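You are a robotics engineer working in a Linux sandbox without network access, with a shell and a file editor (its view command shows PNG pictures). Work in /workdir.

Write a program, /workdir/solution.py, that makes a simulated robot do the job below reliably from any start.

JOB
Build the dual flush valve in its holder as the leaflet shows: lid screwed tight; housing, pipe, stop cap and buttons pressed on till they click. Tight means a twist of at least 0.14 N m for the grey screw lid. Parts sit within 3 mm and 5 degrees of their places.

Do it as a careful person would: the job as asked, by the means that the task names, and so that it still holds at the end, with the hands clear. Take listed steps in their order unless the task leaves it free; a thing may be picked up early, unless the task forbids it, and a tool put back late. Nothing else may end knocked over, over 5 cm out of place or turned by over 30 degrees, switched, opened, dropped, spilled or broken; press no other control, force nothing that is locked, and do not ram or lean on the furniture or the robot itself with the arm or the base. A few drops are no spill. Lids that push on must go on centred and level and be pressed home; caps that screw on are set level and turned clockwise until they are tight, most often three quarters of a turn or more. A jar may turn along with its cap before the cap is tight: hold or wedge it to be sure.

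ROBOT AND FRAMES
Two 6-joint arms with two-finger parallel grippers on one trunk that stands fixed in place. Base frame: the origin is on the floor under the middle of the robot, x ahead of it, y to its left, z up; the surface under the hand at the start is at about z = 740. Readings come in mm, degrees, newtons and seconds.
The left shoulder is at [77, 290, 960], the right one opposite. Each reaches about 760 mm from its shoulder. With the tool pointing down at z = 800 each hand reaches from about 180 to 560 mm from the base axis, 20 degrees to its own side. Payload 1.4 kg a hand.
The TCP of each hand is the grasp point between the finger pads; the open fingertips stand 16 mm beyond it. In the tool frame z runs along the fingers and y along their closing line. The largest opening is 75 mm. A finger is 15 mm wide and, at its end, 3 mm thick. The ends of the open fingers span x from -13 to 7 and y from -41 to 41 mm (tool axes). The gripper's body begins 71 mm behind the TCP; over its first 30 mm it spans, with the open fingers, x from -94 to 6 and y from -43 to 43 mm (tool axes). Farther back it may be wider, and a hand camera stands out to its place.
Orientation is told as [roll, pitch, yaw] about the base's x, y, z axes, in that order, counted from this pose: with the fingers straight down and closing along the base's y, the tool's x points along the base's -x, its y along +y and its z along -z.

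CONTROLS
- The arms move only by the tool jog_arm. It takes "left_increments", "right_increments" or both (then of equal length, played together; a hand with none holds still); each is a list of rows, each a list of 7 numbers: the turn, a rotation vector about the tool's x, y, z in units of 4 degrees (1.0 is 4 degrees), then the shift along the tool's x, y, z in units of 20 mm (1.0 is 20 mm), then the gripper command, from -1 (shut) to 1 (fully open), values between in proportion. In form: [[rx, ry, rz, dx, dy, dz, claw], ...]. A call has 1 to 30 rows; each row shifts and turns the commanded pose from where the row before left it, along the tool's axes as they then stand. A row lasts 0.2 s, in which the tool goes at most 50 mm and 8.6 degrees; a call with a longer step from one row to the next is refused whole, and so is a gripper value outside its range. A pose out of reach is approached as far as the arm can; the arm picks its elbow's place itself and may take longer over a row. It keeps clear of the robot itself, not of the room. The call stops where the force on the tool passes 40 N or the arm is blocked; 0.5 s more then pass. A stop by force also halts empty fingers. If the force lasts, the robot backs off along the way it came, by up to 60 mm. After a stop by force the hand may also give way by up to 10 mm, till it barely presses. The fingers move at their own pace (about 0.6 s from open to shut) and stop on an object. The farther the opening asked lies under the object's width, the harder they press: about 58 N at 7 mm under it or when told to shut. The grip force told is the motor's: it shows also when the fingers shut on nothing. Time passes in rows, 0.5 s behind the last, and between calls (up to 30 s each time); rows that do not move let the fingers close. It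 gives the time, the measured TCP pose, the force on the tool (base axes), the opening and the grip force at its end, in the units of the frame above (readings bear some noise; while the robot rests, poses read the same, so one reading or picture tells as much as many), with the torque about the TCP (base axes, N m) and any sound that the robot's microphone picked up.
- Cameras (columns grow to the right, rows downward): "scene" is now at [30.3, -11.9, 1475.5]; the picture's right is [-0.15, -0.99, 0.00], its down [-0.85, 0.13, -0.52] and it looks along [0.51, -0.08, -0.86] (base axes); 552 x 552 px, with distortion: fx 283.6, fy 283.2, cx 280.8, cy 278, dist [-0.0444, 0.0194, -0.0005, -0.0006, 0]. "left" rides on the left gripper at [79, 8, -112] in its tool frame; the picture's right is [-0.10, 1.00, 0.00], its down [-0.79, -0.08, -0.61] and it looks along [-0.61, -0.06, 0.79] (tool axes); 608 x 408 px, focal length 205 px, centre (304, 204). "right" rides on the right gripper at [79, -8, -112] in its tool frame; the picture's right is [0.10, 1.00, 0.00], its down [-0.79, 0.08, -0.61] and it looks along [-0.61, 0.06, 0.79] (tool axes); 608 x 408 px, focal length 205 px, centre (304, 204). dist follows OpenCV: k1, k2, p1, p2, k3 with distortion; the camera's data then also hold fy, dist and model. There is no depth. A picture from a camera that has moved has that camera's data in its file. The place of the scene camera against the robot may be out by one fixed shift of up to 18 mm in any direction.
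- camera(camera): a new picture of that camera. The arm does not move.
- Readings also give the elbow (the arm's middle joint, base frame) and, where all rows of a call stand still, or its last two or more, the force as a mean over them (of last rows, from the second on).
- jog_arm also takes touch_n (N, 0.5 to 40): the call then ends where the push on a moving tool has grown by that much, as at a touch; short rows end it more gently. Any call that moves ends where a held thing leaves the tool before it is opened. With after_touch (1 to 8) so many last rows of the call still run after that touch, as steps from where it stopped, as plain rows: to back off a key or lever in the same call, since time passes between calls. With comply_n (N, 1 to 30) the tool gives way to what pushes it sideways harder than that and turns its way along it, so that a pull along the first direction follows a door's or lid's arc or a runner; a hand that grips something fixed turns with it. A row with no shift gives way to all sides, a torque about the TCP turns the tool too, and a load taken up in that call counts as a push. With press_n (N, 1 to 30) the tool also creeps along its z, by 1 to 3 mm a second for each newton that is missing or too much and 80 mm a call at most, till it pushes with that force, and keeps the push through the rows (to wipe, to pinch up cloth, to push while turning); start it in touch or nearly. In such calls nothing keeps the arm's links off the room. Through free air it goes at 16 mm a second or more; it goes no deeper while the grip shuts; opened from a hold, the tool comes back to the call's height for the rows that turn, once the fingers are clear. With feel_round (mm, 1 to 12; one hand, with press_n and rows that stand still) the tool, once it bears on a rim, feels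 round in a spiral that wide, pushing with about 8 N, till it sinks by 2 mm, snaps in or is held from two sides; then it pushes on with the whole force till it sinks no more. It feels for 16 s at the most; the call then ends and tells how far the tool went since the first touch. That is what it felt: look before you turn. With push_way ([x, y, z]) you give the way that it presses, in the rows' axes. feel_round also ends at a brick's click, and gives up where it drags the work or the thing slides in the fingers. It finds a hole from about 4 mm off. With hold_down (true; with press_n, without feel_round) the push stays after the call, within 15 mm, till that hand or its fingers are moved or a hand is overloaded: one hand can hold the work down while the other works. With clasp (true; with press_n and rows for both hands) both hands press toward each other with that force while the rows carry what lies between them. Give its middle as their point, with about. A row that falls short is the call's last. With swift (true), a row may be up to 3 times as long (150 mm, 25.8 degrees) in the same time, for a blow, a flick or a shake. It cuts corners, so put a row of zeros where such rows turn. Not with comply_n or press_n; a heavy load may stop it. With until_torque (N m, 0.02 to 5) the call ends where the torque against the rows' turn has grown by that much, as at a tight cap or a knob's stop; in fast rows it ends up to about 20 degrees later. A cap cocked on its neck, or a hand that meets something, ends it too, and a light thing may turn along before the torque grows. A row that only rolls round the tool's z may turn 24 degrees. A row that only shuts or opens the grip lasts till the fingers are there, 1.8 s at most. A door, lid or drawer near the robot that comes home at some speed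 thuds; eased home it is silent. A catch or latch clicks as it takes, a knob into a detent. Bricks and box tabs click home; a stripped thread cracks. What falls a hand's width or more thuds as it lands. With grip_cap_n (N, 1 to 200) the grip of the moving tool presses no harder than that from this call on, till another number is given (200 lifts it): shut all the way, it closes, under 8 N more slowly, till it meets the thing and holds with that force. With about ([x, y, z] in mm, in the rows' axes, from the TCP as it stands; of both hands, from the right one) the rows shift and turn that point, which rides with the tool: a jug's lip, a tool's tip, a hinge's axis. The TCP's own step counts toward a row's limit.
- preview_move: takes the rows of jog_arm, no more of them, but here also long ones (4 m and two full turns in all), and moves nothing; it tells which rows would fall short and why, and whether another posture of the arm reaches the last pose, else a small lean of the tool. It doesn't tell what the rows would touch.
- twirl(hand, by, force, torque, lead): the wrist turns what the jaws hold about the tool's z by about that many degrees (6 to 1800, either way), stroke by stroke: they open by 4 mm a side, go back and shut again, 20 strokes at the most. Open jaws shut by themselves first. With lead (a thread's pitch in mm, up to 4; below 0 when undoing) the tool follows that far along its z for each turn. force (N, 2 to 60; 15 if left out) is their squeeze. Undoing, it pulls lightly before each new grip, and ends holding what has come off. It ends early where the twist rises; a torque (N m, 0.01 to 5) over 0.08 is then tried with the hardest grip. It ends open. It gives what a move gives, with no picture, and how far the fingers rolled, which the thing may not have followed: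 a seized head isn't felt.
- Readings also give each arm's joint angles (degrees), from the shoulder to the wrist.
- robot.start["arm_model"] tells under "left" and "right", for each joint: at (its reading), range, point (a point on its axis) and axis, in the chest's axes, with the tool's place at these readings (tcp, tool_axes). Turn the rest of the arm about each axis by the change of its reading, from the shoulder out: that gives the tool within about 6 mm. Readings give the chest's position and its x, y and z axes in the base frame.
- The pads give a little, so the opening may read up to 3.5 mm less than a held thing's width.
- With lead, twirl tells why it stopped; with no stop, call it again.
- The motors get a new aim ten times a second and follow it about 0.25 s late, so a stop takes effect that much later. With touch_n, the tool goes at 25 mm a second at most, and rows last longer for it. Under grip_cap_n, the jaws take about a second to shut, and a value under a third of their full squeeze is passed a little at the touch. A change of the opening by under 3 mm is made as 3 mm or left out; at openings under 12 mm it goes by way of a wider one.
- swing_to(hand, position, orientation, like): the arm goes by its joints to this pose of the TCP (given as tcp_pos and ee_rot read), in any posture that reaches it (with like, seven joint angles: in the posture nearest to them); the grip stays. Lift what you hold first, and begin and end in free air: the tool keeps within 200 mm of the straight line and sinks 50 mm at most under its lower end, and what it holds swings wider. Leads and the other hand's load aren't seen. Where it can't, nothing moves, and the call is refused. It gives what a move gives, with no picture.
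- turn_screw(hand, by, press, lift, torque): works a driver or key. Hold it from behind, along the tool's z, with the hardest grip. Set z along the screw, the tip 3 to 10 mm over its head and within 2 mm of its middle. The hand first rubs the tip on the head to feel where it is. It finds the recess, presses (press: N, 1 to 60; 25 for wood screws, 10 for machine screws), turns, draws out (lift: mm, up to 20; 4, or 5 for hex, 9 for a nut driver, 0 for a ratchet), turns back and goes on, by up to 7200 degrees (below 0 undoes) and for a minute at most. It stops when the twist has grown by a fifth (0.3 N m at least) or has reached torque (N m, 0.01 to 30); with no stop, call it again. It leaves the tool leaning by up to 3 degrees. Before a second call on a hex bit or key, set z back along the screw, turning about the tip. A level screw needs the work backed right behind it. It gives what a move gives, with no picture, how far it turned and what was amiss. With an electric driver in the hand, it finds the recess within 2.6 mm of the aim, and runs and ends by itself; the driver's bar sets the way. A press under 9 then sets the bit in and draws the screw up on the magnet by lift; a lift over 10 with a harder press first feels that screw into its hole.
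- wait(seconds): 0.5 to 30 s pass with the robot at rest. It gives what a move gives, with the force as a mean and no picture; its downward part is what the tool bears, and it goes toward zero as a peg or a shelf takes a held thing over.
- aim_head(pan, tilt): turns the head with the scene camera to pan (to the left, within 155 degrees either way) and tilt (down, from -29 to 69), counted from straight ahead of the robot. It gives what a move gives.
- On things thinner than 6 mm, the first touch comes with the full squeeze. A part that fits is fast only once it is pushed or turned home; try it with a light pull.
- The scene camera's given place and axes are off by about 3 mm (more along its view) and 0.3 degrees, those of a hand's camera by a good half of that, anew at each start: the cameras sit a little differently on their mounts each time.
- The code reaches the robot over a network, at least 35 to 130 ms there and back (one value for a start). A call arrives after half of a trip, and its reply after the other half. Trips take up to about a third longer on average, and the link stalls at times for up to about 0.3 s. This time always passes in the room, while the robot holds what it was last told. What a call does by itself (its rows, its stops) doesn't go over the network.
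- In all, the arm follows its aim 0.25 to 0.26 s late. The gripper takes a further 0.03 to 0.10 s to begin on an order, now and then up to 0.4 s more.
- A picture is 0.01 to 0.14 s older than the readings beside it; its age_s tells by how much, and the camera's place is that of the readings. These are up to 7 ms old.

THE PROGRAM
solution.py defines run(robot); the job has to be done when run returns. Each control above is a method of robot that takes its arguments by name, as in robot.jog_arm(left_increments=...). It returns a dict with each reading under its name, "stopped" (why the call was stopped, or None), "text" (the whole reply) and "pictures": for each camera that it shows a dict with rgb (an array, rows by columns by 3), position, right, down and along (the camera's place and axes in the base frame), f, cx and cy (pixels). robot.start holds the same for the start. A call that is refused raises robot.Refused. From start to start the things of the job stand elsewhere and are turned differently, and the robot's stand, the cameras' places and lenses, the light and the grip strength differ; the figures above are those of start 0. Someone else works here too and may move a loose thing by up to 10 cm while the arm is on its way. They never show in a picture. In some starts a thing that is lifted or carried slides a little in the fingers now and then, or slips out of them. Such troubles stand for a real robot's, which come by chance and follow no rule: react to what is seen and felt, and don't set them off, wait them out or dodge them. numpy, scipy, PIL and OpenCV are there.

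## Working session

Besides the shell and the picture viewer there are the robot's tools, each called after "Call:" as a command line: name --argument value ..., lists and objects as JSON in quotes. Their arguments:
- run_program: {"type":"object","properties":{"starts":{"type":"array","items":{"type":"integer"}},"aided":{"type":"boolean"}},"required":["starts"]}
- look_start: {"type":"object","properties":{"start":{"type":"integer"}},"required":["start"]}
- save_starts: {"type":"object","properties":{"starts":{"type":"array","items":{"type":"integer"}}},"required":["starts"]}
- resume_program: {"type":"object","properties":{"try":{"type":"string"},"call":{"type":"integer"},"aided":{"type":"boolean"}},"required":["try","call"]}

Start 0 reads:
time: 0.0
left_tcp_pos: [309.8, 125.3, 966.5]
left_ee_rot: [0.3, -0.3, -0.6]
left_wrist_force: [-0.2, 0.4, -0.2]
left_torque: [0.0, -0.01, -0.02]
left_finger_gap: 74.9
left_gripper_force: 0.1
left_joint angles: [31.0, 15.3, 0.0, 90.2, 74.4, 90.4, 30.4]
left_elbow: [136.9, 254.0, 1215.1]
right_tcp_pos: [304.8, -130.5, 1007.2]
right_ee_rot: [0.5, 0.3, 0.7]
right_wrist_force: [0.3, 0.2, -0.2]
right_torque: [-0.01, 0.02, -0.02]
right_finger_gap: 74.9
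right_gripper_force: 0.0
right_joint angles: [30.2, 14.3, 0.0, 82.3, 83.4, 89.4, 29.5]
right_elbow: [133.9, -257.1, 1216.0]
chest position: [0.1, -0.0, 960.0]
chest axes: [[1.0, -0.0002, 0.0], [0.0002, 1.0, 0.0], [0.0, 0.0, 1.0]]
head pan, tilt: [-8.8, 58.9]
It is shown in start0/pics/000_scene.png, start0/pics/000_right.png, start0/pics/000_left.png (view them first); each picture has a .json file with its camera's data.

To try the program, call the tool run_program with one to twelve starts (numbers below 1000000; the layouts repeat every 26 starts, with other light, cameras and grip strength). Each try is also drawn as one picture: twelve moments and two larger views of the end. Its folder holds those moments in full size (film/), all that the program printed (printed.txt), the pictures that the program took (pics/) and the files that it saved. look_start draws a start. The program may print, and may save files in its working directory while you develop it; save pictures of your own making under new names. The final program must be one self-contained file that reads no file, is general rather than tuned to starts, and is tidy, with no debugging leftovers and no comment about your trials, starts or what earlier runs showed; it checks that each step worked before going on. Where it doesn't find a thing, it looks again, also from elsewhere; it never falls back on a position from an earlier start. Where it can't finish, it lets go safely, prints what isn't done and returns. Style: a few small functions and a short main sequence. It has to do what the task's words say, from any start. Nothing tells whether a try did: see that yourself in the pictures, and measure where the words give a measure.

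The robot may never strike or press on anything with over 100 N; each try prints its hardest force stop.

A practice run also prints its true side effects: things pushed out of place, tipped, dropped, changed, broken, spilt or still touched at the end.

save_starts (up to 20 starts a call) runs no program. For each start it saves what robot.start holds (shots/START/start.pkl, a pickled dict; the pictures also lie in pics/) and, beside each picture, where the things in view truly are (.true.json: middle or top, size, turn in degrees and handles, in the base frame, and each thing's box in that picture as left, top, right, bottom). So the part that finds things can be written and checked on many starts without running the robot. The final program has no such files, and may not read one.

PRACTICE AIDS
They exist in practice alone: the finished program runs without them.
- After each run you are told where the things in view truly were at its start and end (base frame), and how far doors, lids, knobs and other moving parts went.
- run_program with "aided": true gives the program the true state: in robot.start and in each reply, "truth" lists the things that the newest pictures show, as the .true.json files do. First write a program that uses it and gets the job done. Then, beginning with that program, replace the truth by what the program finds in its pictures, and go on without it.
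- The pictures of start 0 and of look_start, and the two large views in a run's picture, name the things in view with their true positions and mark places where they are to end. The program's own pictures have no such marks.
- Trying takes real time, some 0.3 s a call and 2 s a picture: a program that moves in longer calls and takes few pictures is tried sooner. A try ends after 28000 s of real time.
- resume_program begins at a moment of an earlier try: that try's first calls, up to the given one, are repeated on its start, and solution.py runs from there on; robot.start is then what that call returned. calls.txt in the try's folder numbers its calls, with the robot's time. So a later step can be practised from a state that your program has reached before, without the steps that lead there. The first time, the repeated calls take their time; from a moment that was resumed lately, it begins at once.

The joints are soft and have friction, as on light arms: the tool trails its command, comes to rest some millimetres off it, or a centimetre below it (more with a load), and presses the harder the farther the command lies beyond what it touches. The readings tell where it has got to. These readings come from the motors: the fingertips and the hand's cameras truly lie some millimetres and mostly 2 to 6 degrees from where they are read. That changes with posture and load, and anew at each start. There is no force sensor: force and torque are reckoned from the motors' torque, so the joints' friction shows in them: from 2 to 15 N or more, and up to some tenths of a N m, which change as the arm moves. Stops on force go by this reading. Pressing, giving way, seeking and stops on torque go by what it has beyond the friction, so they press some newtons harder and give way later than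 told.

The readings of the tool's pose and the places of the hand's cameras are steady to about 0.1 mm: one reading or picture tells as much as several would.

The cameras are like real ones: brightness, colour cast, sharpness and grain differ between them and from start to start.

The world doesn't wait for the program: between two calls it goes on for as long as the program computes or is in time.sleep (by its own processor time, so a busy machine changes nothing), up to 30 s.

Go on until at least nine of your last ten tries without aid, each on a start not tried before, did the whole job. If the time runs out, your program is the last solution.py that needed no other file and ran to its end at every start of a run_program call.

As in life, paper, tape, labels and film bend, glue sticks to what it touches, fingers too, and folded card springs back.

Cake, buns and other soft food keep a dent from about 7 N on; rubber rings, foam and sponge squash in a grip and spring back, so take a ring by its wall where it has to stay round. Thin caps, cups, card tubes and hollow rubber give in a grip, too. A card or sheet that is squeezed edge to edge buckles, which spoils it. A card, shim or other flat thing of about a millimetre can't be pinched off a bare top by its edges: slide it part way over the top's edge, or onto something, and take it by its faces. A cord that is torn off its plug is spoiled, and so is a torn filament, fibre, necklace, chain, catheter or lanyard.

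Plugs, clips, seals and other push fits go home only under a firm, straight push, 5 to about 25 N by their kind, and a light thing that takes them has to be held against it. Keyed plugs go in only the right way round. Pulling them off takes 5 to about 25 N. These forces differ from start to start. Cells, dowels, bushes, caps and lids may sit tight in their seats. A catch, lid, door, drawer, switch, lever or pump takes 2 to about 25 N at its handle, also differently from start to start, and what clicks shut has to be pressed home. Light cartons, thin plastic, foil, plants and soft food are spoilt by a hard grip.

```bash
cd /workdir; ls -laR . | head -50; cat start0/pics/*.json; nproc; free -g; python3 -V; pip list 2>/dev/null
```

```text
.:
total 16
drwxr-xr-x  4 agent agent 4096 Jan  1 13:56 .
drwxr-xr-x 22 root  root  4096 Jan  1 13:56 ..
drwxr-xr-x  2 agent agent 4096 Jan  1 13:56 pics
drwxr-xr-x  3 agent agent 4096 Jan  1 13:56 start0

./pics:
total 8
drwxr-xr-x 2 agent agent 4096 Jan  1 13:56 .
drwxr-xr-x 4 agent agent 4096 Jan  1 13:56 ..

./start0:
total 12
drwxr-xr-x 3 agent agent 4096 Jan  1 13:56 .
drwxr-xr-x 4 agent agent 4096 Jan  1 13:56 ..
drwxr-xr-x 2 agent agent 4096 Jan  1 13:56 pics

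./start0/pics:
total 1156
drwxr-xr-x 2 agent agent   4096 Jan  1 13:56 .
drwxr-xr-x 3 agent agent   4096 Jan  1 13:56 ..
-rw-r--r-- 1 agent agent    197 Jan  1  1970 000_left.json
-rw-r--r-- 1 agent agent 390683 Jan  1  1970 000_left.png
-rw-r--r-- 1 agent agent    195 Jan  1  1970 000_right.json
-rw-r--r-- 1 agent agent 330516 Jan  1  1970 000_right.png
-rw-r--r-- 1 agent agent    276 Jan  1  1970 000_scene.json
-rw-r--r-- 1 agent agent 436132 Jan  1  1970 000_scene.png
{"position": [230.6, 133.2, 1078.9], "right": [0.1084, 0.9941, 0.0043], "down": [0.7838, -0.0881, 0.6148], "along": [0.6116, -0.0633, -0.7886], "f": 205.3, "cx": 304.0, "cy": 204.0, "age_s": 0.035}{"position": [226.2, -139.4, 1119.9], "right": [-0.1089, 0.994, 0.0077], "down": [0.7898, 0.0818, 0.6078], "along": [0.6035, 0.0723, -0.794], "f": 205.3, "cx": 304.0, "cy": 204.0, "age_s": 0.035}{"position": [30.3, -11.9, 1475.5], "right": [-0.1533, -0.9882, 0.0], "down": [-0.8457, 0.1312, -0.5172], "along": [0.5111, -0.0793, -0.8559], "f": 283.6, "cx": 280.8, "cy": 278.0, "fy": 283.2, "dist": [-0.0444, 0.0194, -0.0005, -0.0006, 0], "model": "radial", "age_s": 0.035}2
               total        used        free      shared  buff/cache   available
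Mem:               3           0           3           0           0           3
Swap:              0           0           0
Python 3.13.15
```

View /workdir/start0/pics/000_scene.png

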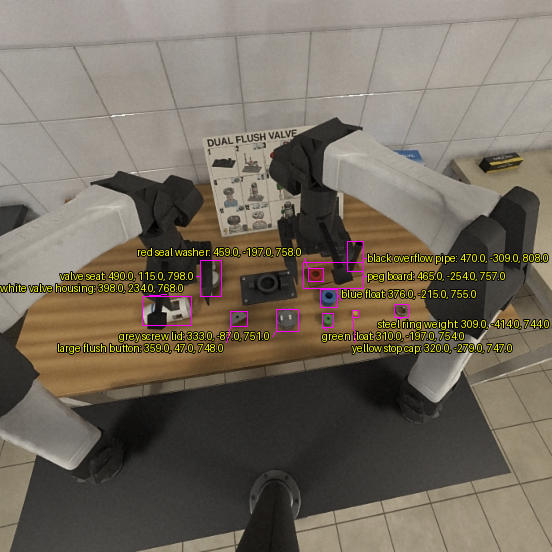

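View /workdir/start0/pics/000_right.png

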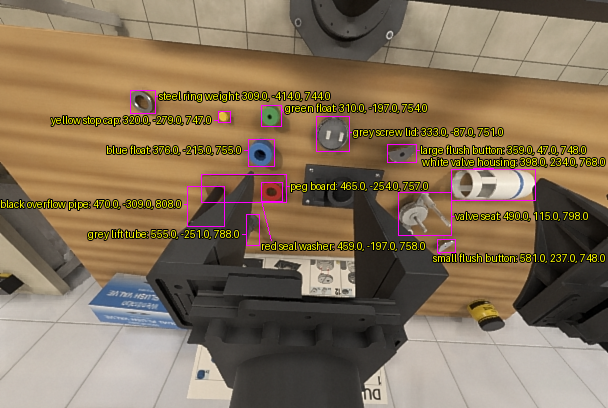

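View /workdir/start0/pics/000_left.png

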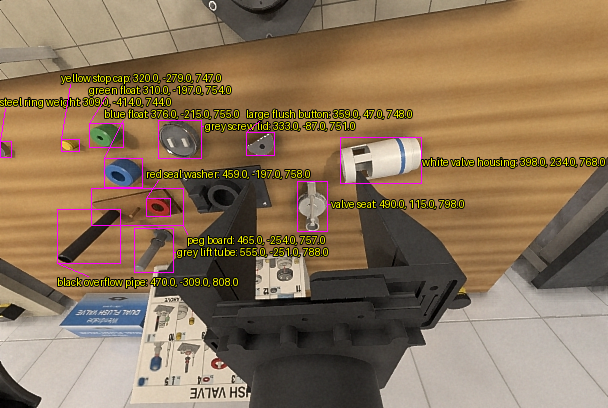

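Call:
save_starts --starts '[0,1,2,3,4,5,6,7,8,9,10,11,12]'

```text
shots/0: start.pkl, pics/000_scene.true.json, pics/000_right.true.json, pics/000_left.true.json
shots/1: start.pkl, pics/000_scene.true.json, pics/000_right.true.json, pics/000_left.true.json
shots/2: start.pkl, pics/000_scene.true.json, pics/000_right.true.json, pics/000_left.true.json
shots/3: start.pkl, pics/000_scene.true.json, pics/000_right.true.json, pics/000_left.true.json
shots/4: start.pkl, pics/000_scene.true.json, pics/000_right.true.json, pics/000_left.true.json
shots/5: start.pkl, pics/000_scene.true.json, pics/000_right.true.json, pics/000_left.true.json
shots/6: start.pkl, pics/000_scene.true.json, pics/000_right.true.json, pics/000_left.true.json
shots/7: start.pkl, pics/000_scene.true.json, pics/000_right.true.json, pics/000_left.true.json
shots/8: start.pkl, pics/000_scene.true.json, pics/000_right.true.json, pics/000_left.true.json
shots/9: start.pkl, pics/000_scene.true.json, pics/000_right.true.json, pics/000_left.true.json
shots/10: start.pkl, pics/000_scene.true.json, pics/000_right.true.json, pics/000_left.true.json
shots/11: start.pkl, pics/000_scene.true.json, pics/000_right.true.json, pics/000_left.true.json
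shots/12: start.pkl, pics/000_scene.true.json, pics/000_right.true.json, pics/000_left.true.json
```

Call:
look_start --start 1

```text
time: 0.0
left_tcp_pos: [301.9, 138.6, 967.2]
left_ee_rot: [-0.5, 0.2, -0.7]
left_wrist_force: [0.5, 0.1, -0.3]
left_torque: [-0.04, -0.01, -0.03]
left_finger_gap: 75.0
left_gripper_force: 0.1
left_joint angles: [29.2, 12.3, 0.0, 93.9, 73.8, 89.5, 28.5]
left_elbow: [127.0, 263.0, 1217.9]
right_tcp_pos: [278.8, -442.1, 1002.0]
right_ee_rot: [-0.7, 0.2, -0.8]
right_wrist_force: [0.5, 0.4, -0.8]
right_torque: [0.01, -0.04, -0.01]
right_finger_gap: 75.0
right_gripper_force: 0.0
right_joint angles: [-28.1, 5.9, 0.0, 93.4, 80.5, 90.7, -27.3]
right_elbow: [101.8, -322.0, 1223.1]
chest position: [0.1, 0.0, 960.0]
chest axes: [[1.0, -0.0002, 0.0], [0.0002, 1.0, 0.0], [0.0, 0.0, 1.0]]
head pan, tilt: [1.7, 57.5]
pictures: runs/002_start1/pics/000_scene.png, runs/002_start1/pics/000_right.png, runs/002_start1/pics/000_left.png
```

```bash
cd /workdir; ls -R shots/0 runs; cat shots/0/pics/000_scene.true.json; echo; cat shots/0/pics/000_left.true.json; python3 -c "
import pickle
s=pickle.load(open('shots/0/start.pkl','rb'))
for k,v in s.items():
    if k=='pictures':
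        for c,p in v.items(): print(c,{a:(b if a!='rgb' else b.shape) for a,b in p.items()})
    else: print(k,':',v)
"
```

```text
runs:
002_start1

runs/002_start1:
pics

runs/002_start1/pics:
000_left.json
000_left.png
000_right.json
000_right.png
000_scene.json
000_scene.png

shots/0:
pics
start.pkl

shots/0/pics:
000_left.json
000_left.png
000_left.true.json
000_right.json
000_right.png
000_right.true.json
000_scene.json
000_scene.png
000_scene.true.json
{"time_s": 0.0, "things": [{"name": "valve seat", "centre": [490.0, 115.0, 798.0], "size": [116.0, 60.0, 116.0], "yaw": -4.0, "tilt": 0, "foot_top_z": [740.0, 856.0], "box": [200, 260, 221, 296]}, {"name": "red seal washer", "centre": [459.0, -197.0, 758.0], "size": [43.0, 43.0, 4.0], "yaw": -84.0, "tilt": 0, "foot_top_z": [756.0, 760.0], "box": [308, 268, 323, 281]}, {"name": "grey lift tube", "centre": [555.0, -251.0, 788.0], "size": [41.0, 41.0, 96.0], "yaw": 42.0, "tilt": 0, "foot_top_z": [740.0, 836.0]}, {"name": "blue float", "centre": [376.0, -215.0, 755.0], "size": [43.0, 43.0, 30.0], "yaw": 30.0, "tilt": 0, "foot_top_z": [740.0, 770.0], "box": [320, 289, 337, 307]}, {"name": "steel ring weight", "centre": [309.0, -414.0, 744.0], "size": [33.0, 33.0, 9.0], "yaw": -40.0, "tilt": 0, "foot_top_z": [740.0, 749.0], "box": [394, 304, 408, 317]}, {"name": "green float", "centre": [310.0, -197.0, 754.0], "size": [29.0, 29.0, 28.0], "yaw": 138.0, "tilt": 0, "foot_top_z": [740.0, 768.0], "box": [322, 313, 333, 327]}, {"name": "white valve housing", "centre": [398.0, 234.0, 768.0], "size": [57.0, 57.0, 114.0], "yaw": 95.0, "tilt": 90, "foot_top_z": [740.0, 797.0], "box": [142, 296, 191, 325]}, {"name": "black overflow pipe", "centre": [470.0, -309.0, 808.0], "size": [21.0, 21.0, 120.0], "yaw": -84.0, "tilt": 0, "foot_top_z":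 [748.0, 868.0], "box": [347, 241, 363, 271]}, {"name": "yellow stop cap", "centre": [320.0, -279.0, 747.0], "size": [16.0, 16.0, 14.0], "yaw": -55.0, "tilt": 0, "foot_top_z": [740.0, 754.0], "box": [352, 310, 358, 317]}, {"name": "grey screw lid", "centre": [333.0, -87.0, 751.0], "size": [58.0, 58.0, 23.0], "yaw": 86.0, "tilt": 0, "foot_top_z": [740.0, 763.0], "box": [276, 309, 298, 331]}, {"name": "large flush button", "centre": [359.0, 47.0, 748.0], "size": [27.0, 48.0, 16.0], "yaw": -158.0, "tilt": 0, "foot_top_z": [740.0, 756.0], "box": [230, 311, 247, 326]}, {"name": "small flush button", "centre": [581.0, 237.0, 748.0], "size": [18.0, 47.0, 16.0], "yaw": -117.0, "tilt": 0, "foot_top_z": [740.0, 756.0]}, {"name": "peg board", "centre": [465.0, -254.0, 757.0], "size": [170.0, 64.0, 34.0], "yaw": -84.0, "tilt": 0, "foot_top_z": [740.0, 774.0], "box": [303, 262, 363, 288]}]}
{"time_s": 0.0, "things": [{"name": "valve seat", "centre": [490.0, 115.0, 798.0], "size": [116.0, 60.0, 116.0], "yaw": -4.0, "tilt": 0, "foot_top_z": [740.0, 856.0], "box": [297, 181, 327, 231]}, {"name": "red seal washer", "centre": [459.0, -197.0, 758.0], "size": [43.0, 43.0, 4.0], "yaw": -84.0, "tilt": 0, "foot_top_z": [756.0, 760.0], "box": [146, 198, 170, 216]}, {"name": "grey lift tube", "centre": [555.0, -251.0, 788.0], "size": [41.0, 41.0, 96.0], "yaw": 42.0, "tilt": 0, "foot_top_z": [740.0, 836.0], "box": [134, 228, 173, 272]}, {"name": "blue float", "centre": [376.0, -215.0, 755.0], "size": [43.0, 43.0, 30.0], "yaw": 30.0, "tilt": 0, "foot_top_z": [740.0, 770.0], "box": [104, 158, 142, 187]}, {"name": "steel ring weight", "centre": [309.0, -414.0, 744.0], "size": [33.0, 33.0, 9.0], "yaw": -40.0, "tilt": 0, "foot_top_z": [740.0, 749.0], "box": [0, 141, 11, 157]}, {"name": "green float",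 "centre": [310.0, -197.0, 754.0], "size": [29.0, 29.0, 28.0], "yaw": 138.0, "tilt": 0, "foot_top_z": [740.0, 768.0], "box": [89, 123, 123, 147]}, {"name": "white valve housing", "centre": [398.0, 234.0, 768.0], "size": [57.0, 57.0, 114.0], "yaw": 95.0, "tilt": 90, "foot_top_z": [740.0, 797.0], "box": [340, 137, 421, 183]}, {"name": "black overflow pipe", "centre": [470.0, -309.0, 808.0], "size": [21.0, 21.0, 120.0], "yaw": -84.0, "tilt": 0, "foot_top_z": [748.0, 868.0], "box": [57, 209, 120, 263]}, {"name": "yellow stop cap", "centre": [320.0, -279.0, 747.0], "size": [16.0, 16.0, 14.0], "yaw": -55.0, "tilt": 0, "foot_top_z": [740.0, 754.0], "box": [61, 139, 79, 151]}, {"name": "grey screw lid", "centre": [333.0, -87.0, 751.0], "size": [58.0, 58.0, 23.0], "yaw": 86.0, "tilt": 0, "foot_top_z": [740.0, 763.0], "box": [158, 120, 201, 158]}, {"name": "large flush button", "centre": [359.0, 47.0, 748.0], "size": [27.0, 48.0, 16.0], "yaw": -158.0, "tilt": 0, "foot_top_z": [740.0, 756.0], "box": [246, 132, 274, 155]}, {"name": "small flush button", "centre": [581.0, 237.0, 748.0], "size": [18.0, 47.0, 16.0], "yaw": -117.0, "tilt": 0, "foot_top_z": [740.0, 756.0]}, {"name": "peg board", "centre": [465.0, -254.0, 757.0], "size": [170.0, 64.0, 34.0], "yaw": -84.0, "tilt": 0, "foot_top_z": [740.0, 774.0], "box": [91, 188, 183, 225]}]}stopped : None
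text : time: 0.0
left_tcp_pos: [309.8, 125.3, 966.5]
left_ee_rot: [0.3, -0.3, -0.6]
left_wrist_force: [-0.2, 0.4, -0.2]
left_torque: [0.0, -0.01, -0.02]
left_finger_gap: 74.9
left_gripper_force: 0.1
left_joint angles: [31.0, 15.3, 0.0, 90.2, 74.4, 90.4, 30.4]
left_elbow: [136.9, 254.0, 1215.1]
right_tcp_pos: [304.8, -130.5, 1007.2]
right_ee_rot: [0.5, 0.3, 0.7]
right_wrist_force: [0.3, 0.2, -0.2]
right_torque: [-0.01, 0.02, -0.02]
right_finger_gap: 74.9
right_gripper_force: 0.0
right_joint angles: [30.2, 14.3, 0.0, 82.3, 83.4, 89.4, 29.5]
right_elbow: [133.9, -257.1, 1216.0]
chest position: [0.1, -0.0, 960.0]
chest axes: [[1.0, -0.0002, 0.0], [0.0002, 1.0, 0.0], [0.0, 0.0, 1.0]]
head pan, tilt: [-8.8, 58.9]
time : 0.0
left_tcp_pos : [309.8, 125.3, 966.5]
left_ee_rot : [0.3, -0.3, -0.6]
left_wrist_force : [-0.2, 0.4, -0.2]
left_torque : [0.0, -0.01, -0.02]
left_finger_gap : 74.9
left_gripper_force : 0.1
left_joint angles : [31.0, 15.3, 0.0, 90.2, 74.4, 90.4, 30.4]
left_elbow : [136.9, 254.0, 1215.1]
right_tcp_pos : [304.8, -130.5, 1007.2]
right_ee_rot : [0.5, 0.3, 0.7]
right_wrist_force : [0.3, 0.2, -0.2]
right_torque : [-0.01, 0.02, -0.02]
right_finger_gap : 74.9
right_gripper_force : 0.0
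right_joint angles : [30.2, 14.3, 0.0, 82.3, 83.4, 89.4, 29.5]
right_elbow : [133.9, -257.1, 1216.0]
chest position : [0.1, -0.0, 960.0]
chest axes : [[1.0, -0.0002, 0.0], [0.0002, 1.0, 0.0], [0.0, 0.0, 1.0]]
head pan, tilt : [-8.8, 58.9]
scene {'position': array([  30.3,  -11.9, 1475.5]), 'right': array([-0.1533, -0.9882,  0.    ]), 'down': array([-0.8457,  0.1312, -0.5172]), 'along': array([ 0.5111, -0.0793, -0.8559]), 'f': 283.6, 'cx': 280.8, 'cy': 278.0, 'fy': 283.2, 'dist': array([-0.0444,  0.0194, -0.0005, -0.0006,  0.    ]), 'model': 'radial', 'age_s': 0.035, 'rgb': (552, 552, 3)}
right {'position': array([ 226.2, -139.4, 1119.9]), 'right': array([-0.1089,  0.994 ,  0.0077]), 'down': array([0.7898, 0.0818, 0.6078]), 'along': array([ 0.6035,  0.0723, -0.794 ]), 'f': 205.3, 'cx': 304.0, 'cy': 204.0, 'age_s': 0.035, 'rgb': (408, 608, 3)}
left {'position': array([ 230.6,  133.2, 1078.9]), 'right': array([0.1084, 0.9941, 0.0043]), 'down': array([ 0.7838, -0.0881,  0.6148]), 'along': array([ 0.6116, -0.0633, -0.7886]), 'f': 205.3, 'cx': 304.0, 'cy': 204.0, 'age_s': 0.035, 'rgb': (408, 608, 3)}
arm_model : {'left': {'at': [30.98, 15.26, 0.0, 90.24, 74.4, 90.37, 30.39], 'range': [[-148.0, 173.0], [-88.0, 118.0], [0.0, 0.0], [2.0, 175.0], [-88.0, 88.0], [2.0, 178.0], [-118.0, 118.0]], 'point': [[60.0, 300.0, -40.9], [77.1, 289.7, 0.0], [77.1, 289.7, 0.0], [136.7, 253.9, 254.7], [352.9, 124.1, 247.0], [386.9, 103.8, 173.1], [353.2, 124.2, 137.7]], 'axis': [[0.0, 0.0, -1.0], [0.5148, 0.8573, 0.0], [0.0, 0.0, 0.0], [0.5148, 0.8573, 0.0], [0.5148, 0.8573, 0.0], [0.8573, -0.5148, 0.0016], [-0.0047, -0.0047, 1.0]], 'slides': [False, False, False, False, False, False, False], 'tcp': [309.8, 125.3, 6.5], 'tool_axes': [[-0.9999, 0.0104, -0.0047], [0.0104, 0.9999, 0.0047], [0.0047,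 0.0047, -1.0]]}, 'right': {'at': [30.21, 14.29, 0.0, 82.3, 83.44, 89.45, 29.5], 'range': [[-148.0, 173.0], [-88.0, 118.0], [0.0, 0.0], [2.0, 175.0], [-88.0, 88.0], [2.0, 178.0], [-118.0, 118.0]], 'point': [[60.0, -300.0, -40.9], [77.3, -289.9, 0.0], [77.3, -289.9, 0.0], [133.6, -257.1, 255.8], [349.8, -131.2, 287.3], [383.9, -111.4, 213.3], [349.6, -130.9, 178.0]], 'axis': [[0.0, 0.0, 1.0], [-0.5032, 0.8642, 0.0], [0.0, 0.0, 0.0], [-0.5032, 0.8642, 0.0], [-0.5032, 0.8642, 0.0], [-0.8642, -0.5032, 0.0005], [-0.0053, 0.0081, -1.0]], 'slides': [False, False, False, False, False, False, False], 'tcp': [304.9, -130.4, 47.3], 'tool_axes': [[-0.9999, -0.0125, 0.0052], [-0.0125, 0.9999, 0.0082], [-0.0053, 0.0081, -1.0]]}}
```

View /workdir/runs/002_start1/pics/000_scene.png

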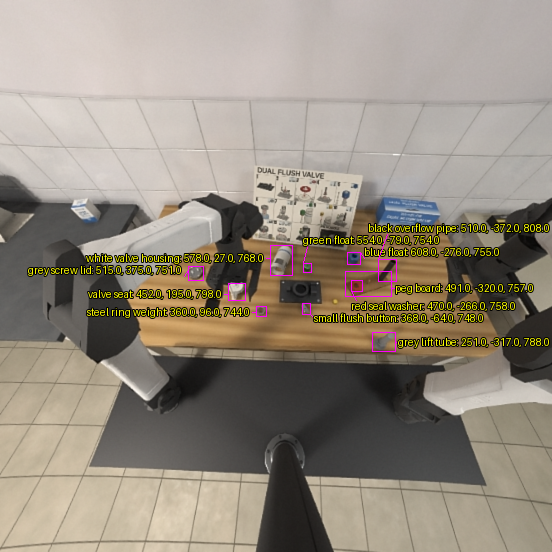

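Call:
save_starts --starts '[13,14,15,16,17,18,19,20,21,22,23,24,25]'

```text
shots/13: start.pkl, pics/000_scene.true.json, pics/000_right.true.json, pics/000_left.true.json
shots/14: start.pkl, pics/000_scene.true.json, pics/000_right.true.json, pics/000_left.true.json
shots/15: start.pkl, pics/000_scene.true.json, pics/000_right.true.json, pics/000_left.true.json
shots/16: start.pkl, pics/000_scene.true.json, pics/000_right.true.json, pics/000_left.true.json
shots/17: start.pkl, pics/000_scene.true.json, pics/000_right.true.json, pics/000_left.true.json
shots/18: start.pkl, pics/000_scene.true.json, pics/000_right.true.json, pics/000_left.true.json
shots/19: start.pkl, pics/000_scene.true.json, pics/000_right.true.json, pics/000_left.true.json
shots/20: start.pkl, pics/000_scene.true.json, pics/000_right.true.json, pics/000_left.true.json
shots/21: start.pkl, pics/000_scene.true.json, pics/000_right.true.json, pics/000_left.true.json
shots/22: start.pkl, pics/000_scene.true.json, pics/000_right.true.json, pics/000_left.true.json
shots/23: start.pkl, pics/000_scene.true.json, pics/000_right.true.json, pics/000_left.true.json
shots/24: start.pkl, pics/000_scene.true.json, pics/000_right.true.json, pics/000_left.true.json
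shots/25: start.pkl, pics/000_scene.true.json, pics/000_right.true.json, pics/000_left.true.json
```

```bash
cd /workdir; cat > lay.py <<'E'
import json,glob,pickle,sys
import numpy as np
def truth(s):
    d={}
    for f in glob.glob(f'shots/{s}/pics/*.true.json'):
        for t in json.load(open(f))['things']: d[t['name']]=t
    return d
if __name__=='__main__':
    T={s:truth(s) for s in range(26) if glob.glob(f'shots/{s}/pics/*.true.json')}
    names=sorted({n for d in T.values() for n in d})
    for n in names:
        print(n)
        print('  '+' | '.join(f"{s}:{T[s][n]['centre'][0]:.0f},{T[s][n]['centre'][1]:.0f},{T[s][n]['centre'][2]:.0f} y{T[s][n]['yaw']:.0f} t{T[s][n]['tilt']}" for s in T if n in T[s]))
        print('  ',{tuple(T[s][n]['size']) for s in T if n in T[s]})
E
sleep 5; python3 lay.py
```

```text
black overflow pipe
  0:470,-309,808 y-84 t0 | 1:510,-372,808 y-69 t0 | 2:482,-402,808 y-64 t0 | 3:533,-297,808 y-113 t0 | 4:523,-234,808 y-76 t0 | 5:493,-482,808 y-92 t0 | 6:543,-313,808 y-111 t0 | 7:417,-217,808 y-100 t0 | 8:567,-519,808 y-97 t0 | 9:449,-356,808 y-103 t0 | 10:659,-199,808 y-62 t0 | 11:467,-323,808 y-94 t0 | 12:537,-420,808 y-100 t0 | 13:513,-339,808 y-87 t0 | 14:521,-382,808 y-94 t0 | 15:284,-383,808 y-135 t0 | 16:545,-292,808 y-115 t0 | 17:387,-286,808 y-159 t0 | 18:597,-260,808 y-98 t0 | 19:538,-435,808 y-76 t0 | 20:445,-328,808 y-92 t0 | 21:669,-404,808 y-76 t0 | 22:546,-339,808 y-78 t0 | 23:458,-101,808 y-100 t0 | 24:568,-413,808 y-101 t0 | 25:418,-273,808 y-118 t0
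   {(21.0, 21.0, 120.0)}
blue float
  0:376,-215,755 y30 t0 | 1:608,-276,755 y-168 t0 | 2:304,-300,755 y-27 t0 | 3:259,-167,755 y-62 t0 | 4:508,72,755 y-166 t0 | 5:553,-283,755 y105 t0 | 6:333,-9,755 y-2 t0 | 7:450,-304,755 y-83 t0 | 8:587,-18,755 y56 t0 | 9:319,-143,755 y156 t0 | 10:370,-15,755 y-88 t0 | 11:240,-243,755 y-36 t0 | 12:639,-123,755 y-57 t0 | 13:408,-249,755 y176 t0 | 14:581,-187,755 y-141 t0 | 15:429,-355,755 y131 t0 | 16:400,-100,755 y1 t0 | 17:389,74,755 y-109 t0 | 18:308,-160,755 y130 t0 | 19:480,-222,755 y36 t0 | 20:352,-175,755 y12 t0 | 21:532,-460,755 y161 t0 | 22:615,-61,755 y35 t0 | 23:623,-73,755 y88 t0 | 24:348,-171,755 y7 t0 | 25:338,-393,755 y-152 t0
   {(43.0, 43.0, 30.0)}
green float
  0:310,-197,754 y138 t0 | 1:554,-79,754 y122 t0 | 2:610,-371,754 y-179 t0 | 3:413,-132,754 y13 t0 | 4:333,-284,754 y112 t0 | 5:711,-458,754 y-179 t0 | 6:366,-242,754 y-176 t0 | 7:555,-109,754 y-121 t0 | 8:404,-390,754 y-90 t0 | 9:346,-294,754 y113 t0 | 10:370,-325,754 y-79 t0 | 11:359,-443,754 y-151 t0 | 12:400,-277,754 y-123 t0 | 13:319,2,754 y84 t0 | 14:343,-49,754 y57 t0 | 15:242,-121,754 y-58 t0 | 16:638,-424,754 y-26 t0 | 17:196,-424,754 y-113 t0 | 18:446,-261,754 y6 t0 | 19:432,-367,754 y136 t0 | 20:552,-86,754 y126 t0 | 21:315,-196,754 y-91 t0 | 22:651,-253,754 y-157 t0 | 23:448,-201,754 y-96 t0 | 24:354,-416,754 y-92 t0 | 25:323,-200,754 y173 t0
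   {(29.0, 29.0, 28.0)}
grey lift tube
  0:555,-251,788 y42 t0 | 1:251,-317,788 y-35 t0 | 2:306,-445,788 y-36 t0 | 3:412,-194,788 y174 t0 | 4:545,-29,788 y41 t0 | 5:424,-288,788 y143 t0 | 6:564,83,788 y157 t0 | 7:606,-220,788 y158 t0 | 8:635,-230,788 y51 t0 | 9:558,-291,788 y32 t0 | 10:478,-229,788 y58 t0 | 11:635,27,788 y-83 t0 | 12:689,-275,788 y-4 t0 | 13:622,-73,755 y-96 t97 | 14:323,-380,788 y-78 t0 | 15:326,-491,788 y52 t0 | 16:386,-276,788 y93 t0 | 17:516,56,755 y-46 t96 | 18:288,-336,788 y134 t0 | 19:285,-360,788 y148 t0 | 20:618,-285,788 y-45 t0 | 21:527,-560,788 y60 t0 | 22:342,-187,788 y83 t0 | 23:328,189,788 y-128 t0 | 24:632,-153,788 y-43 t0 | 25:570,-142,788 y-118 t0
   {(41.0, 41.0, 96.0)}
grey screw lid
  0:333,-87,751 y86 t0 | 1:515,375,751 y-56 t0 | 2:605,-45,751 y-50 t0 | 3:578,158,751 y-165 t0 | 4:290,-148,751 y168 t0 | 5:483,16,751 y104 t0 | 6:353,-105,751 y-108 t0 | 7:303,-2,751 y-108 t0 | 8:562,178,751 y-65 t0 | 9:554,-147,751 y87 t0 | 10:642,49,751 y60 t0 | 11:286,-37,751 y73 t0 | 12:383,-86,751 y128 t0 | 13:406,59,751 y6 t0 | 14:384,39,751 y104 t0 | 15:673,219,751 y-104 t0 | 16:313,-81,751 y4 t0 | 17:459,221,751 y135 t0 | 18:618,-5,751 y41 t0 | 19:544,-139,751 y4 t0 | 20:591,37,751 y-104 t0 | 21:629,-103,751 y-136 t0 | 22:358,30,751 y8 t0 | 23:665,379,751 y-9 t0 | 24:364,256,751 y-62 t0 | 25:480,358,751 y-65 t0
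   {(58.0, 58.0, 23.0)}
large flush button
  0:359,47,748 y-158 t0 | 1:619,263,748 y71 t0 | 2:329,-213,748 y24 t0 | 3:609,300,748 y132 t0 | 4:245,129,748 y13 t0 | 5:339,-7,748 y-8 t0 | 6:656,253,748 y-73 t0 | 7:280,167,748 y-21 t0 | 8:315,20,748 y-72 t0 | 9:558,71,748 y-77 t0 | 10:512,174,748 y-150 t0 | 11:423,76,748 y-63 t0 | 12:401,62,748 y133 t0 | 14:591,-33,748 y-92 t0 | 15:722,-110,748 y100 t0 | 16:705,242,748 y119 t0 | 17:541,-93,748 y-163 t0 | 18:273,7,748 y-169 t0 | 19:243,163,748 y71 t0 | 20:291,-27,748 y70 t0 | 21:639,74,748 y180 t0 | 22:379,208,748 y45 t0 | 23:715,452,748 y178 t0 | 24:631,-27,748 y73 t0 | 25:259,22,748 y-142 t0
   {(27.0, 48.0, 16.0)}
peg board
  0:465,-254,757 y-84 t0 | 1:491,-320,757 y-69 t0 | 2:458,-353,757 y-64 t0 | 3:554,-246,757 y-113 t0 | 4:510,-181,757 y-76 t0 | 5:495,-427,757 y-92 t0 | 6:563,-262,757 y-111 t0 | 7:426,-163,757 y-100 t0 | 8:573,-465,757 y-97 t0 | 9:462,-303,757 y-103 t0 | 11:471,-268,757 y-94 t0 | 12:547,-366,757 y-100 t0 | 13:510,-284,757 y-87 t0 | 14:524,-327,757 y-94 t0 | 15:323,-344,757 y-135 t0 | 17:438,-266,757 y-159 t0 | 18:605,-205,757 y-98 t0 | 19:525,-381,757 y-76 t0 | 20:447,-273,757 y-92 t0 | 21:656,-351,757 y-76 t0 | 22:535,-285,757 y-78 t0 | 23:467,-47,757 y-100 t0 | 24:579,-359,757 y-101 t0 | 25:443,-225,757 y-118 t0
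   {(170.0, 64.0, 34.0)}
red seal washer
  0:459,-197,758 y-84 t0 | 1:470,-266,758 y-69 t0 | 2:433,-300,758 y-64 t0 | 3:576,-192,758 y-113 t0 | 4:496,-124,758 y-76 t0 | 5:498,-369,758 y-92 t0 | 6:584,-208,758 y-111 t0 | 7:435,-105,758 y-100 t0 | 8:581,-407,758 y-97 t0 | 9:475,-246,758 y-103 t0 | 10:607,-99,758 y-62 t0 | 11:475,-210,758 y-94 t0 | 12:557,-309,758 y-100 t0 | 13:506,-226,758 y-87 t0 | 14:528,-269,758 y-94 t0 | 15:364,-303,758 y-135 t0 | 16:594,-190,758 y-115 t0 | 17:492,-244,758 y-159 t0 | 18:614,-148,758 y-98 t0 | 19:511,-325,758 y-76 t0 | 20:450,-215,758 y-92 t0 | 21:642,-295,758 y-76 t0 | 22:523,-228,758 y-78 t0 | 23:478,11,758 y-100 t0 | 24:590,-302,758 y-101 t0 | 25:470,-173,758 y-118 t0
   {(43.0, 43.0, 4.0)}
small flush button
  0:581,237,748 y-117 t0 | 1:368,-64,748 y121 t0 | 2:304,-74,748 y-96 t0 | 3:285,76,748 y-140 t0 | 4:326,-23,748 y-68 t0 | 5:325,61,748 y-145 t0 | 6:373,106,748 y-17 t0 | 7:356,464,748 y-140 t0 | 8:483,-41,748 y-80 t0 | 9:463,318,748 y57 t0 | 10:507,390,748 y-3 t0 | 11:604,246,748 y155 t0 | 12:344,82,748 y-165 t0 | 13:481,177,748 y47 t0 | 14:515,-63,748 y22 t0 | 15:544,-89,748 y-33 t0 | 16:420,15,748 y-140 t0 | 17:564,210,748 y-124 t0 | 18:530,279,748 y129 t0 | 19:307,56,748 y-11 t0 | 20:287,30,748 y96 t0 | 21:370,-11,748 y-179 t0 | 22:477,310,748 y-164 t0 | 23:538,379,748 y174 t0 | 24:388,22,748 y-162 t0 | 25:334,399,748 y-150 t0
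   {(18.0, 47.0, 16.0)}
steel ring weight
  0:309,-414,744 y-40 t0 | 1:360,96,744 y-9 t0 | 2:576,-313,744 y58 t0 | 3:272,-243,744 y45 t0 | 4:395,-137,744 y7 t0 | 5:642,-316,744 y-114 t0 | 6:561,-59,744 y155 t0 | 7:331,93,744 y-78 t0 | 8:493,-441,744 y16 t0 | 9:372,59,744 y80 t0 | 10:360,124,744 y177 t0 | 11:378,-91,744 y-147 t0 | 12:419,-470,744 y-54 t0 | 13:650,-261,744 y164 t0 | 14:411,-283,744 y-141 t0 | 15:312,-36,744 y-104 t0 | 16:338,-415,744 y-169 t0 | 17:256,-229,744 y-64 t0 | 18:481,-183,744 y124 t0 | 19:373,-472,744 y141 t0 | 20:288,-216,744 y110 t0 | 21:368,-152,744 y172 t0 | 22:494,-473,744 y-82 t0 | 23:368,-110,744 y-75 t0 | 24:489,-314,744 y-53 t0 | 25:236,-194,744 y118 t0
   {(33.0, 33.0, 9.0)}
valve leaflet
  9:728,-52,873 y-84 t0 | 15:659,-397,873 y-135 t0 | 17:703,-281,873 y-135 t0
   {(420.0, 193.0, 265.0)}
valve seat
  0:490,115,798 y-4 t0 | 1:452,195,798 y-3 t0 | 2:594,-146,798 y-3 t0 | 3:437,166,798 y148 t0 | 4:348,242,798 y42 t0 | 5:627,8,798 y43 t0 | 6:487,302,798 y-169 t0 | 7:378,219,798 y115 t0 | 8:397,-248,798 y-134 t0 | 9:470,61,798 y96 t0 | 10:619,201,798 y-142 t0 | 11:592,-54,798 y171 t0 | 12:363,-202,798 y-171 t0 | 13:601,120,798 y-120 t0 | 14:255,99,798 y-125 t0 | 15:559,-239,798 y24 t0 | 16:610,36,798 y115 t0 | 17:302,1,798 y-55 t0 | 18:370,153,798 y173 t0 | 19:348,214,798 y172 t0 | 20:493,145,798 y-20 t0 | 21:496,-38,798 y-80 t0 | 22:580,63,798 y-132 t0 | 23:358,588,798 y-159 t0 | 24:473,132,798 y62 t0 | 25:323,173,798 y87 t0
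   {(116.0, 60.0, 116.0)}
white valve housing
  0:398,234,768 y95 t90 | 1:578,27,768 y-18 t90 | 2:475,63,768 y-87 t90 | 3:448,420,768 y24 t90 | 4:649,245,768 y-141 t90 | 5:524,211,768 y-13 t90 | 6:465,201,768 y-179 t90 | 7:362,342,768 y148 t90 | 8:716,-9,768 y-54 t90 | 9:349,182,768 y-138 t90 | 10:359,287,768 y-179 t90 | 11:547,122,768 y8 t90 | 12:580,64,768 y8 t90 | 13:396,187,768 y-110 t90 | 14:507,81,768 y179 t90 | 15:476,41,768 y136 t90 | 16:446,129,768 y-31 t90 | 17:661,-31,768 y-133 t90 | 18:307,338,768 y-121 t90 | 19:509,54,768 y151 t90 | 20:360,235,768 y-95 t90 | 21:503,131,768 y-30 t90 | 22:578,199,768 y-155 t90 | 23:446,479,768 y-11 t90 | 24:581,310,768 y-167 t90 | 25:497,232,768 y128 t90
   {(57.0, 57.0, 114.0)}
yellow stop cap
  0:320,-279,747 y-55 t0 | 1:404,-179,747 y63 t0 | 2:334,-120,747 y125 t0 | 3:336,-141,747 y116 t0 | 4:422,-243,747 y-19 t0 | 5:425,-452,747 y-141 t0 | 6:337,-184,747 y-53 t0 | 7:305,-102,747 y-146 t0 | 8:641,-333,747 y-54 t0 | 9:300,-405,747 y-31 t0 | 10:374,59,747 y140 t0 | 11:374,-217,747 y23 t0 | 12:312,-319,747 y-62 t0 | 13:600,-407,747 y177 t0 | 14:651,-228,747 y-174 t0 | 15:316,-216,747 y53 t0 | 16:405,-412,747 y-29 t0 | 18:315,-99,747 y61 t0 | 20:345,-71,747 y124 t0 | 21:536,-337,747 y-123 t0 | 22:381,-285,747 y23 t0 | 23:295,55,747 y126 t0 | 24:417,-113,747 y128 t0 | 25:274,-49,747 y-15 t0
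   {(16.0, 16.0, 14.0)}
```

```bash
cd /workdir; mkdir -p v; cat > mont.py <<'E'
import pickle,cv2,numpy as np
ims=[]
for s in range(26):
    st=pickle.load(open(f'shots/{s}/start.pkl','rb'))
    im=st['pictures']['scene']['rgb'][100:420,:,::-1].copy()
    cv2.putText(im,str(s),(5,25),0,0.9,(0,0,255),2)
    ims.append(im)
    print(s,st['left_tcp_pos'],st['right_tcp_pos'],st['head pan, tilt'],st['chest position'],st['pictures']['left']['f'],st['pictures']['right']['f'],st['pictures']['scene']['f'],st['pictures']['scene']['rgb'].shape,st['pictures']['left']['rgb'].shape, st['pictures']['left'].get('dist'))
ims.append(ims[0]*0)
for k in range(3):
    g=np.vstack([np.hstack(ims[k*9+r*3:k*9+r*3+3]) for r in range(3)])
    cv2.imwrite(f'v/m{k}.png',g)
E
python3 mont.py
```

```text
0 [309.8, 125.3, 966.5] [304.8, -130.5, 1007.2] [-8.8, 58.9] [0.1, -0.0, 960.0] 205.3 205.3 283.6 (552, 552, 3) (408, 608, 3) None
1 [301.9, 138.6, 967.2] [278.8, -442.1, 1002.0] [1.7, 57.5] [0.1, 0.0, 960.0] 205.3 205.3 218.1 (552, 552, 3) (408, 608, 3) None
2 [265.7, 54.0, 969.6] [335.2, -205.7, 967.5] [-27.0, 54.1] [0.2, 0.1, 959.9] 205.3 205.3 240.3 (552, 552, 3) (408, 608, 3) None
3 [333.5, 213.1, 966.8] [269.0, -39.8, 967.2] [7.1, 62.6] [-0.0, -0.0, 960.0] 205.3 205.3 228.4 (552, 552, 3) (408, 608, 3) None
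4 [284.6, 177.8, 989.5] [287.3, -422.1, 963.1] [3.8, 61.8] [0.0, 0.1, 959.9] 205.3 205.3 287.7 (552, 552, 3) (408, 608, 3) None
5 [305.5, 128.5, 967.3] [249.8, -476.1, 964.3] [-9.9, 65.1] [0.1, -0.0, 960.1] 205.3 205.3 266.8 (552, 552, 3) (408, 608, 3) None
6 [337.5, 201.5, 967.1] [282.9, -426.7, 986.7] [0.1, 60.1] [0.0, -0.1, 960.0] 205.3 205.3 243.2 (552, 552, 3) (408, 608, 3) None
7 [321.2, 230.8, 966.0] [282.6, -428.6, 963.9] [9.4, 55.6] [0.1, -0.0, 960.0] 205.3 205.3 290.2 (552, 552, 3) (408, 608, 3) None
8 [312.3, 112.6, 967.6] [245.3, -487.0, 964.8] [-5.3, 53.8] [0.1, 0.3, 960.0] 205.3 205.3 258.3 (552, 552, 3) (408, 608, 3) None
9 [306.4, 133.5, 987.7] [338.5, -199.8, 966.8] [-4.7, 59.5] [-0.1, 0.1, 960.1] 205.3 205.3 248.0 (552, 552, 3) (408, 608, 3) None
10 [282.9, 175.1, 1018.1] [289.3, -416.5, 964.1] [0.7, 55.4] [-0.0, 0.2, 960.1] 205.3 205.3 279.0 (552, 552, 3) (408, 608, 3) None
11 [318.3, 92.6, 967.4] [332.0, -211.2, 967.2] [-11.2, 59.2] [0.2, 0.1, 959.9] 205.3 205.3 214.3 (552, 552, 3) (408, 608, 3) None
12 [269.5, 42.5, 968.8] [302.4, -252.6, 1026.4] [-16.9, 59.1] [-0.1, 0.1, 960.0] 205.3 205.3 273.3 (552, 552, 3) (408, 608, 3) None
13 [299.8, 149.3, 967.1] [268.1, -459.0, 963.4] [2.1, 56.4] [-0.0, -0.2, 959.9] 205.3 205.3 282.6 (552, 552, 3) (408, 608, 3) None
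14 [317.9, 106.2, 966.5] [259.0, -470.2, 964.0] [-14.8, 57.8] [0.0, 0.2, 960.1] 205.3 205.3 280.3 (552, 552, 3) (408, 608, 3) None
15 [268.9, 47.3, 990.0] [324.3, -224.4, 966.8] [-17.6, 59.0] [-0.1, -0.0, 960.1] 205.3 205.3 284.7 (552, 552, 3) (408, 608, 3) None
16 [255.5, 101.0, 1006.4] [255.1, -474.7, 1018.9] [-9.4, 58.4] [0.2, 0.1, 960.0] 205.3 205.3 268.8 (552, 552, 3) (408, 608, 3) None
17 [305.1, 130.1, 967.7] [312.9, -110.0, 966.9] [-15.2, 61.4] [0.1, 0.1, 959.8] 205.3 205.3 276.6 (552, 552, 3) (408, 608, 3) None
18 [326.6, 224.6, 966.1] [280.8, -436.1, 962.9] [-0.4, 56.0] [0.0, -0.0, 960.1] 205.3 205.3 265.2 (552, 552, 3) (408, 608, 3) None
19 [258.2, 86.3, 1008.5] [243.9, -485.2, 964.9] [-13.3, 62.6] [-0.0, -0.0, 960.0] 205.3 205.3 212.3 (552, 552, 3) (408, 608, 3) None
20 [337.0, 207.8, 966.6] [273.4, -444.2, 962.6] [-10.5, 67.3] [0.0, 0.0, 960.0] 205.3 205.3 242.8 (552, 552, 3) (408, 608, 3) None
21 [269.6, 44.1, 968.0] [322.1, -227.8, 966.7] [-14.3, 54.3] [-0.1, -0.0, 960.1] 205.3 205.3 296.5 (552, 552, 3) (408, 608, 3) None
22 [347.6, 188.4, 967.1] [268.3, -452.8, 964.7] [-6.3, 49.2] [-0.0, -0.0, 960.2] 205.3 205.3 264.3 (552, 552, 3) (408, 608, 3) None
23 [252.9, 333.1, 1010.2] [314.5, -347.1, 962.9] [16.6, 49.7] [0.0, -0.1, 960.0] 205.3 205.3 241.3 (552, 552, 3) (408, 608, 3) None
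24 [281.5, 180.8, 997.1] [286.9, -421.1, 989.6] [-11.1, 57.9] [0.1, 0.0, 959.9] 205.3 205.3 229.2 (552, 552, 3) (408, 608, 3) None
25 [308.3, 250.1, 967.0] [262.8, -85.8, 1025.5] [0.6, 62.1] [0.1, -0.1, 960.1] 205.3 205.3 239.8 (552, 552, 3) (408, 608, 3) None
```

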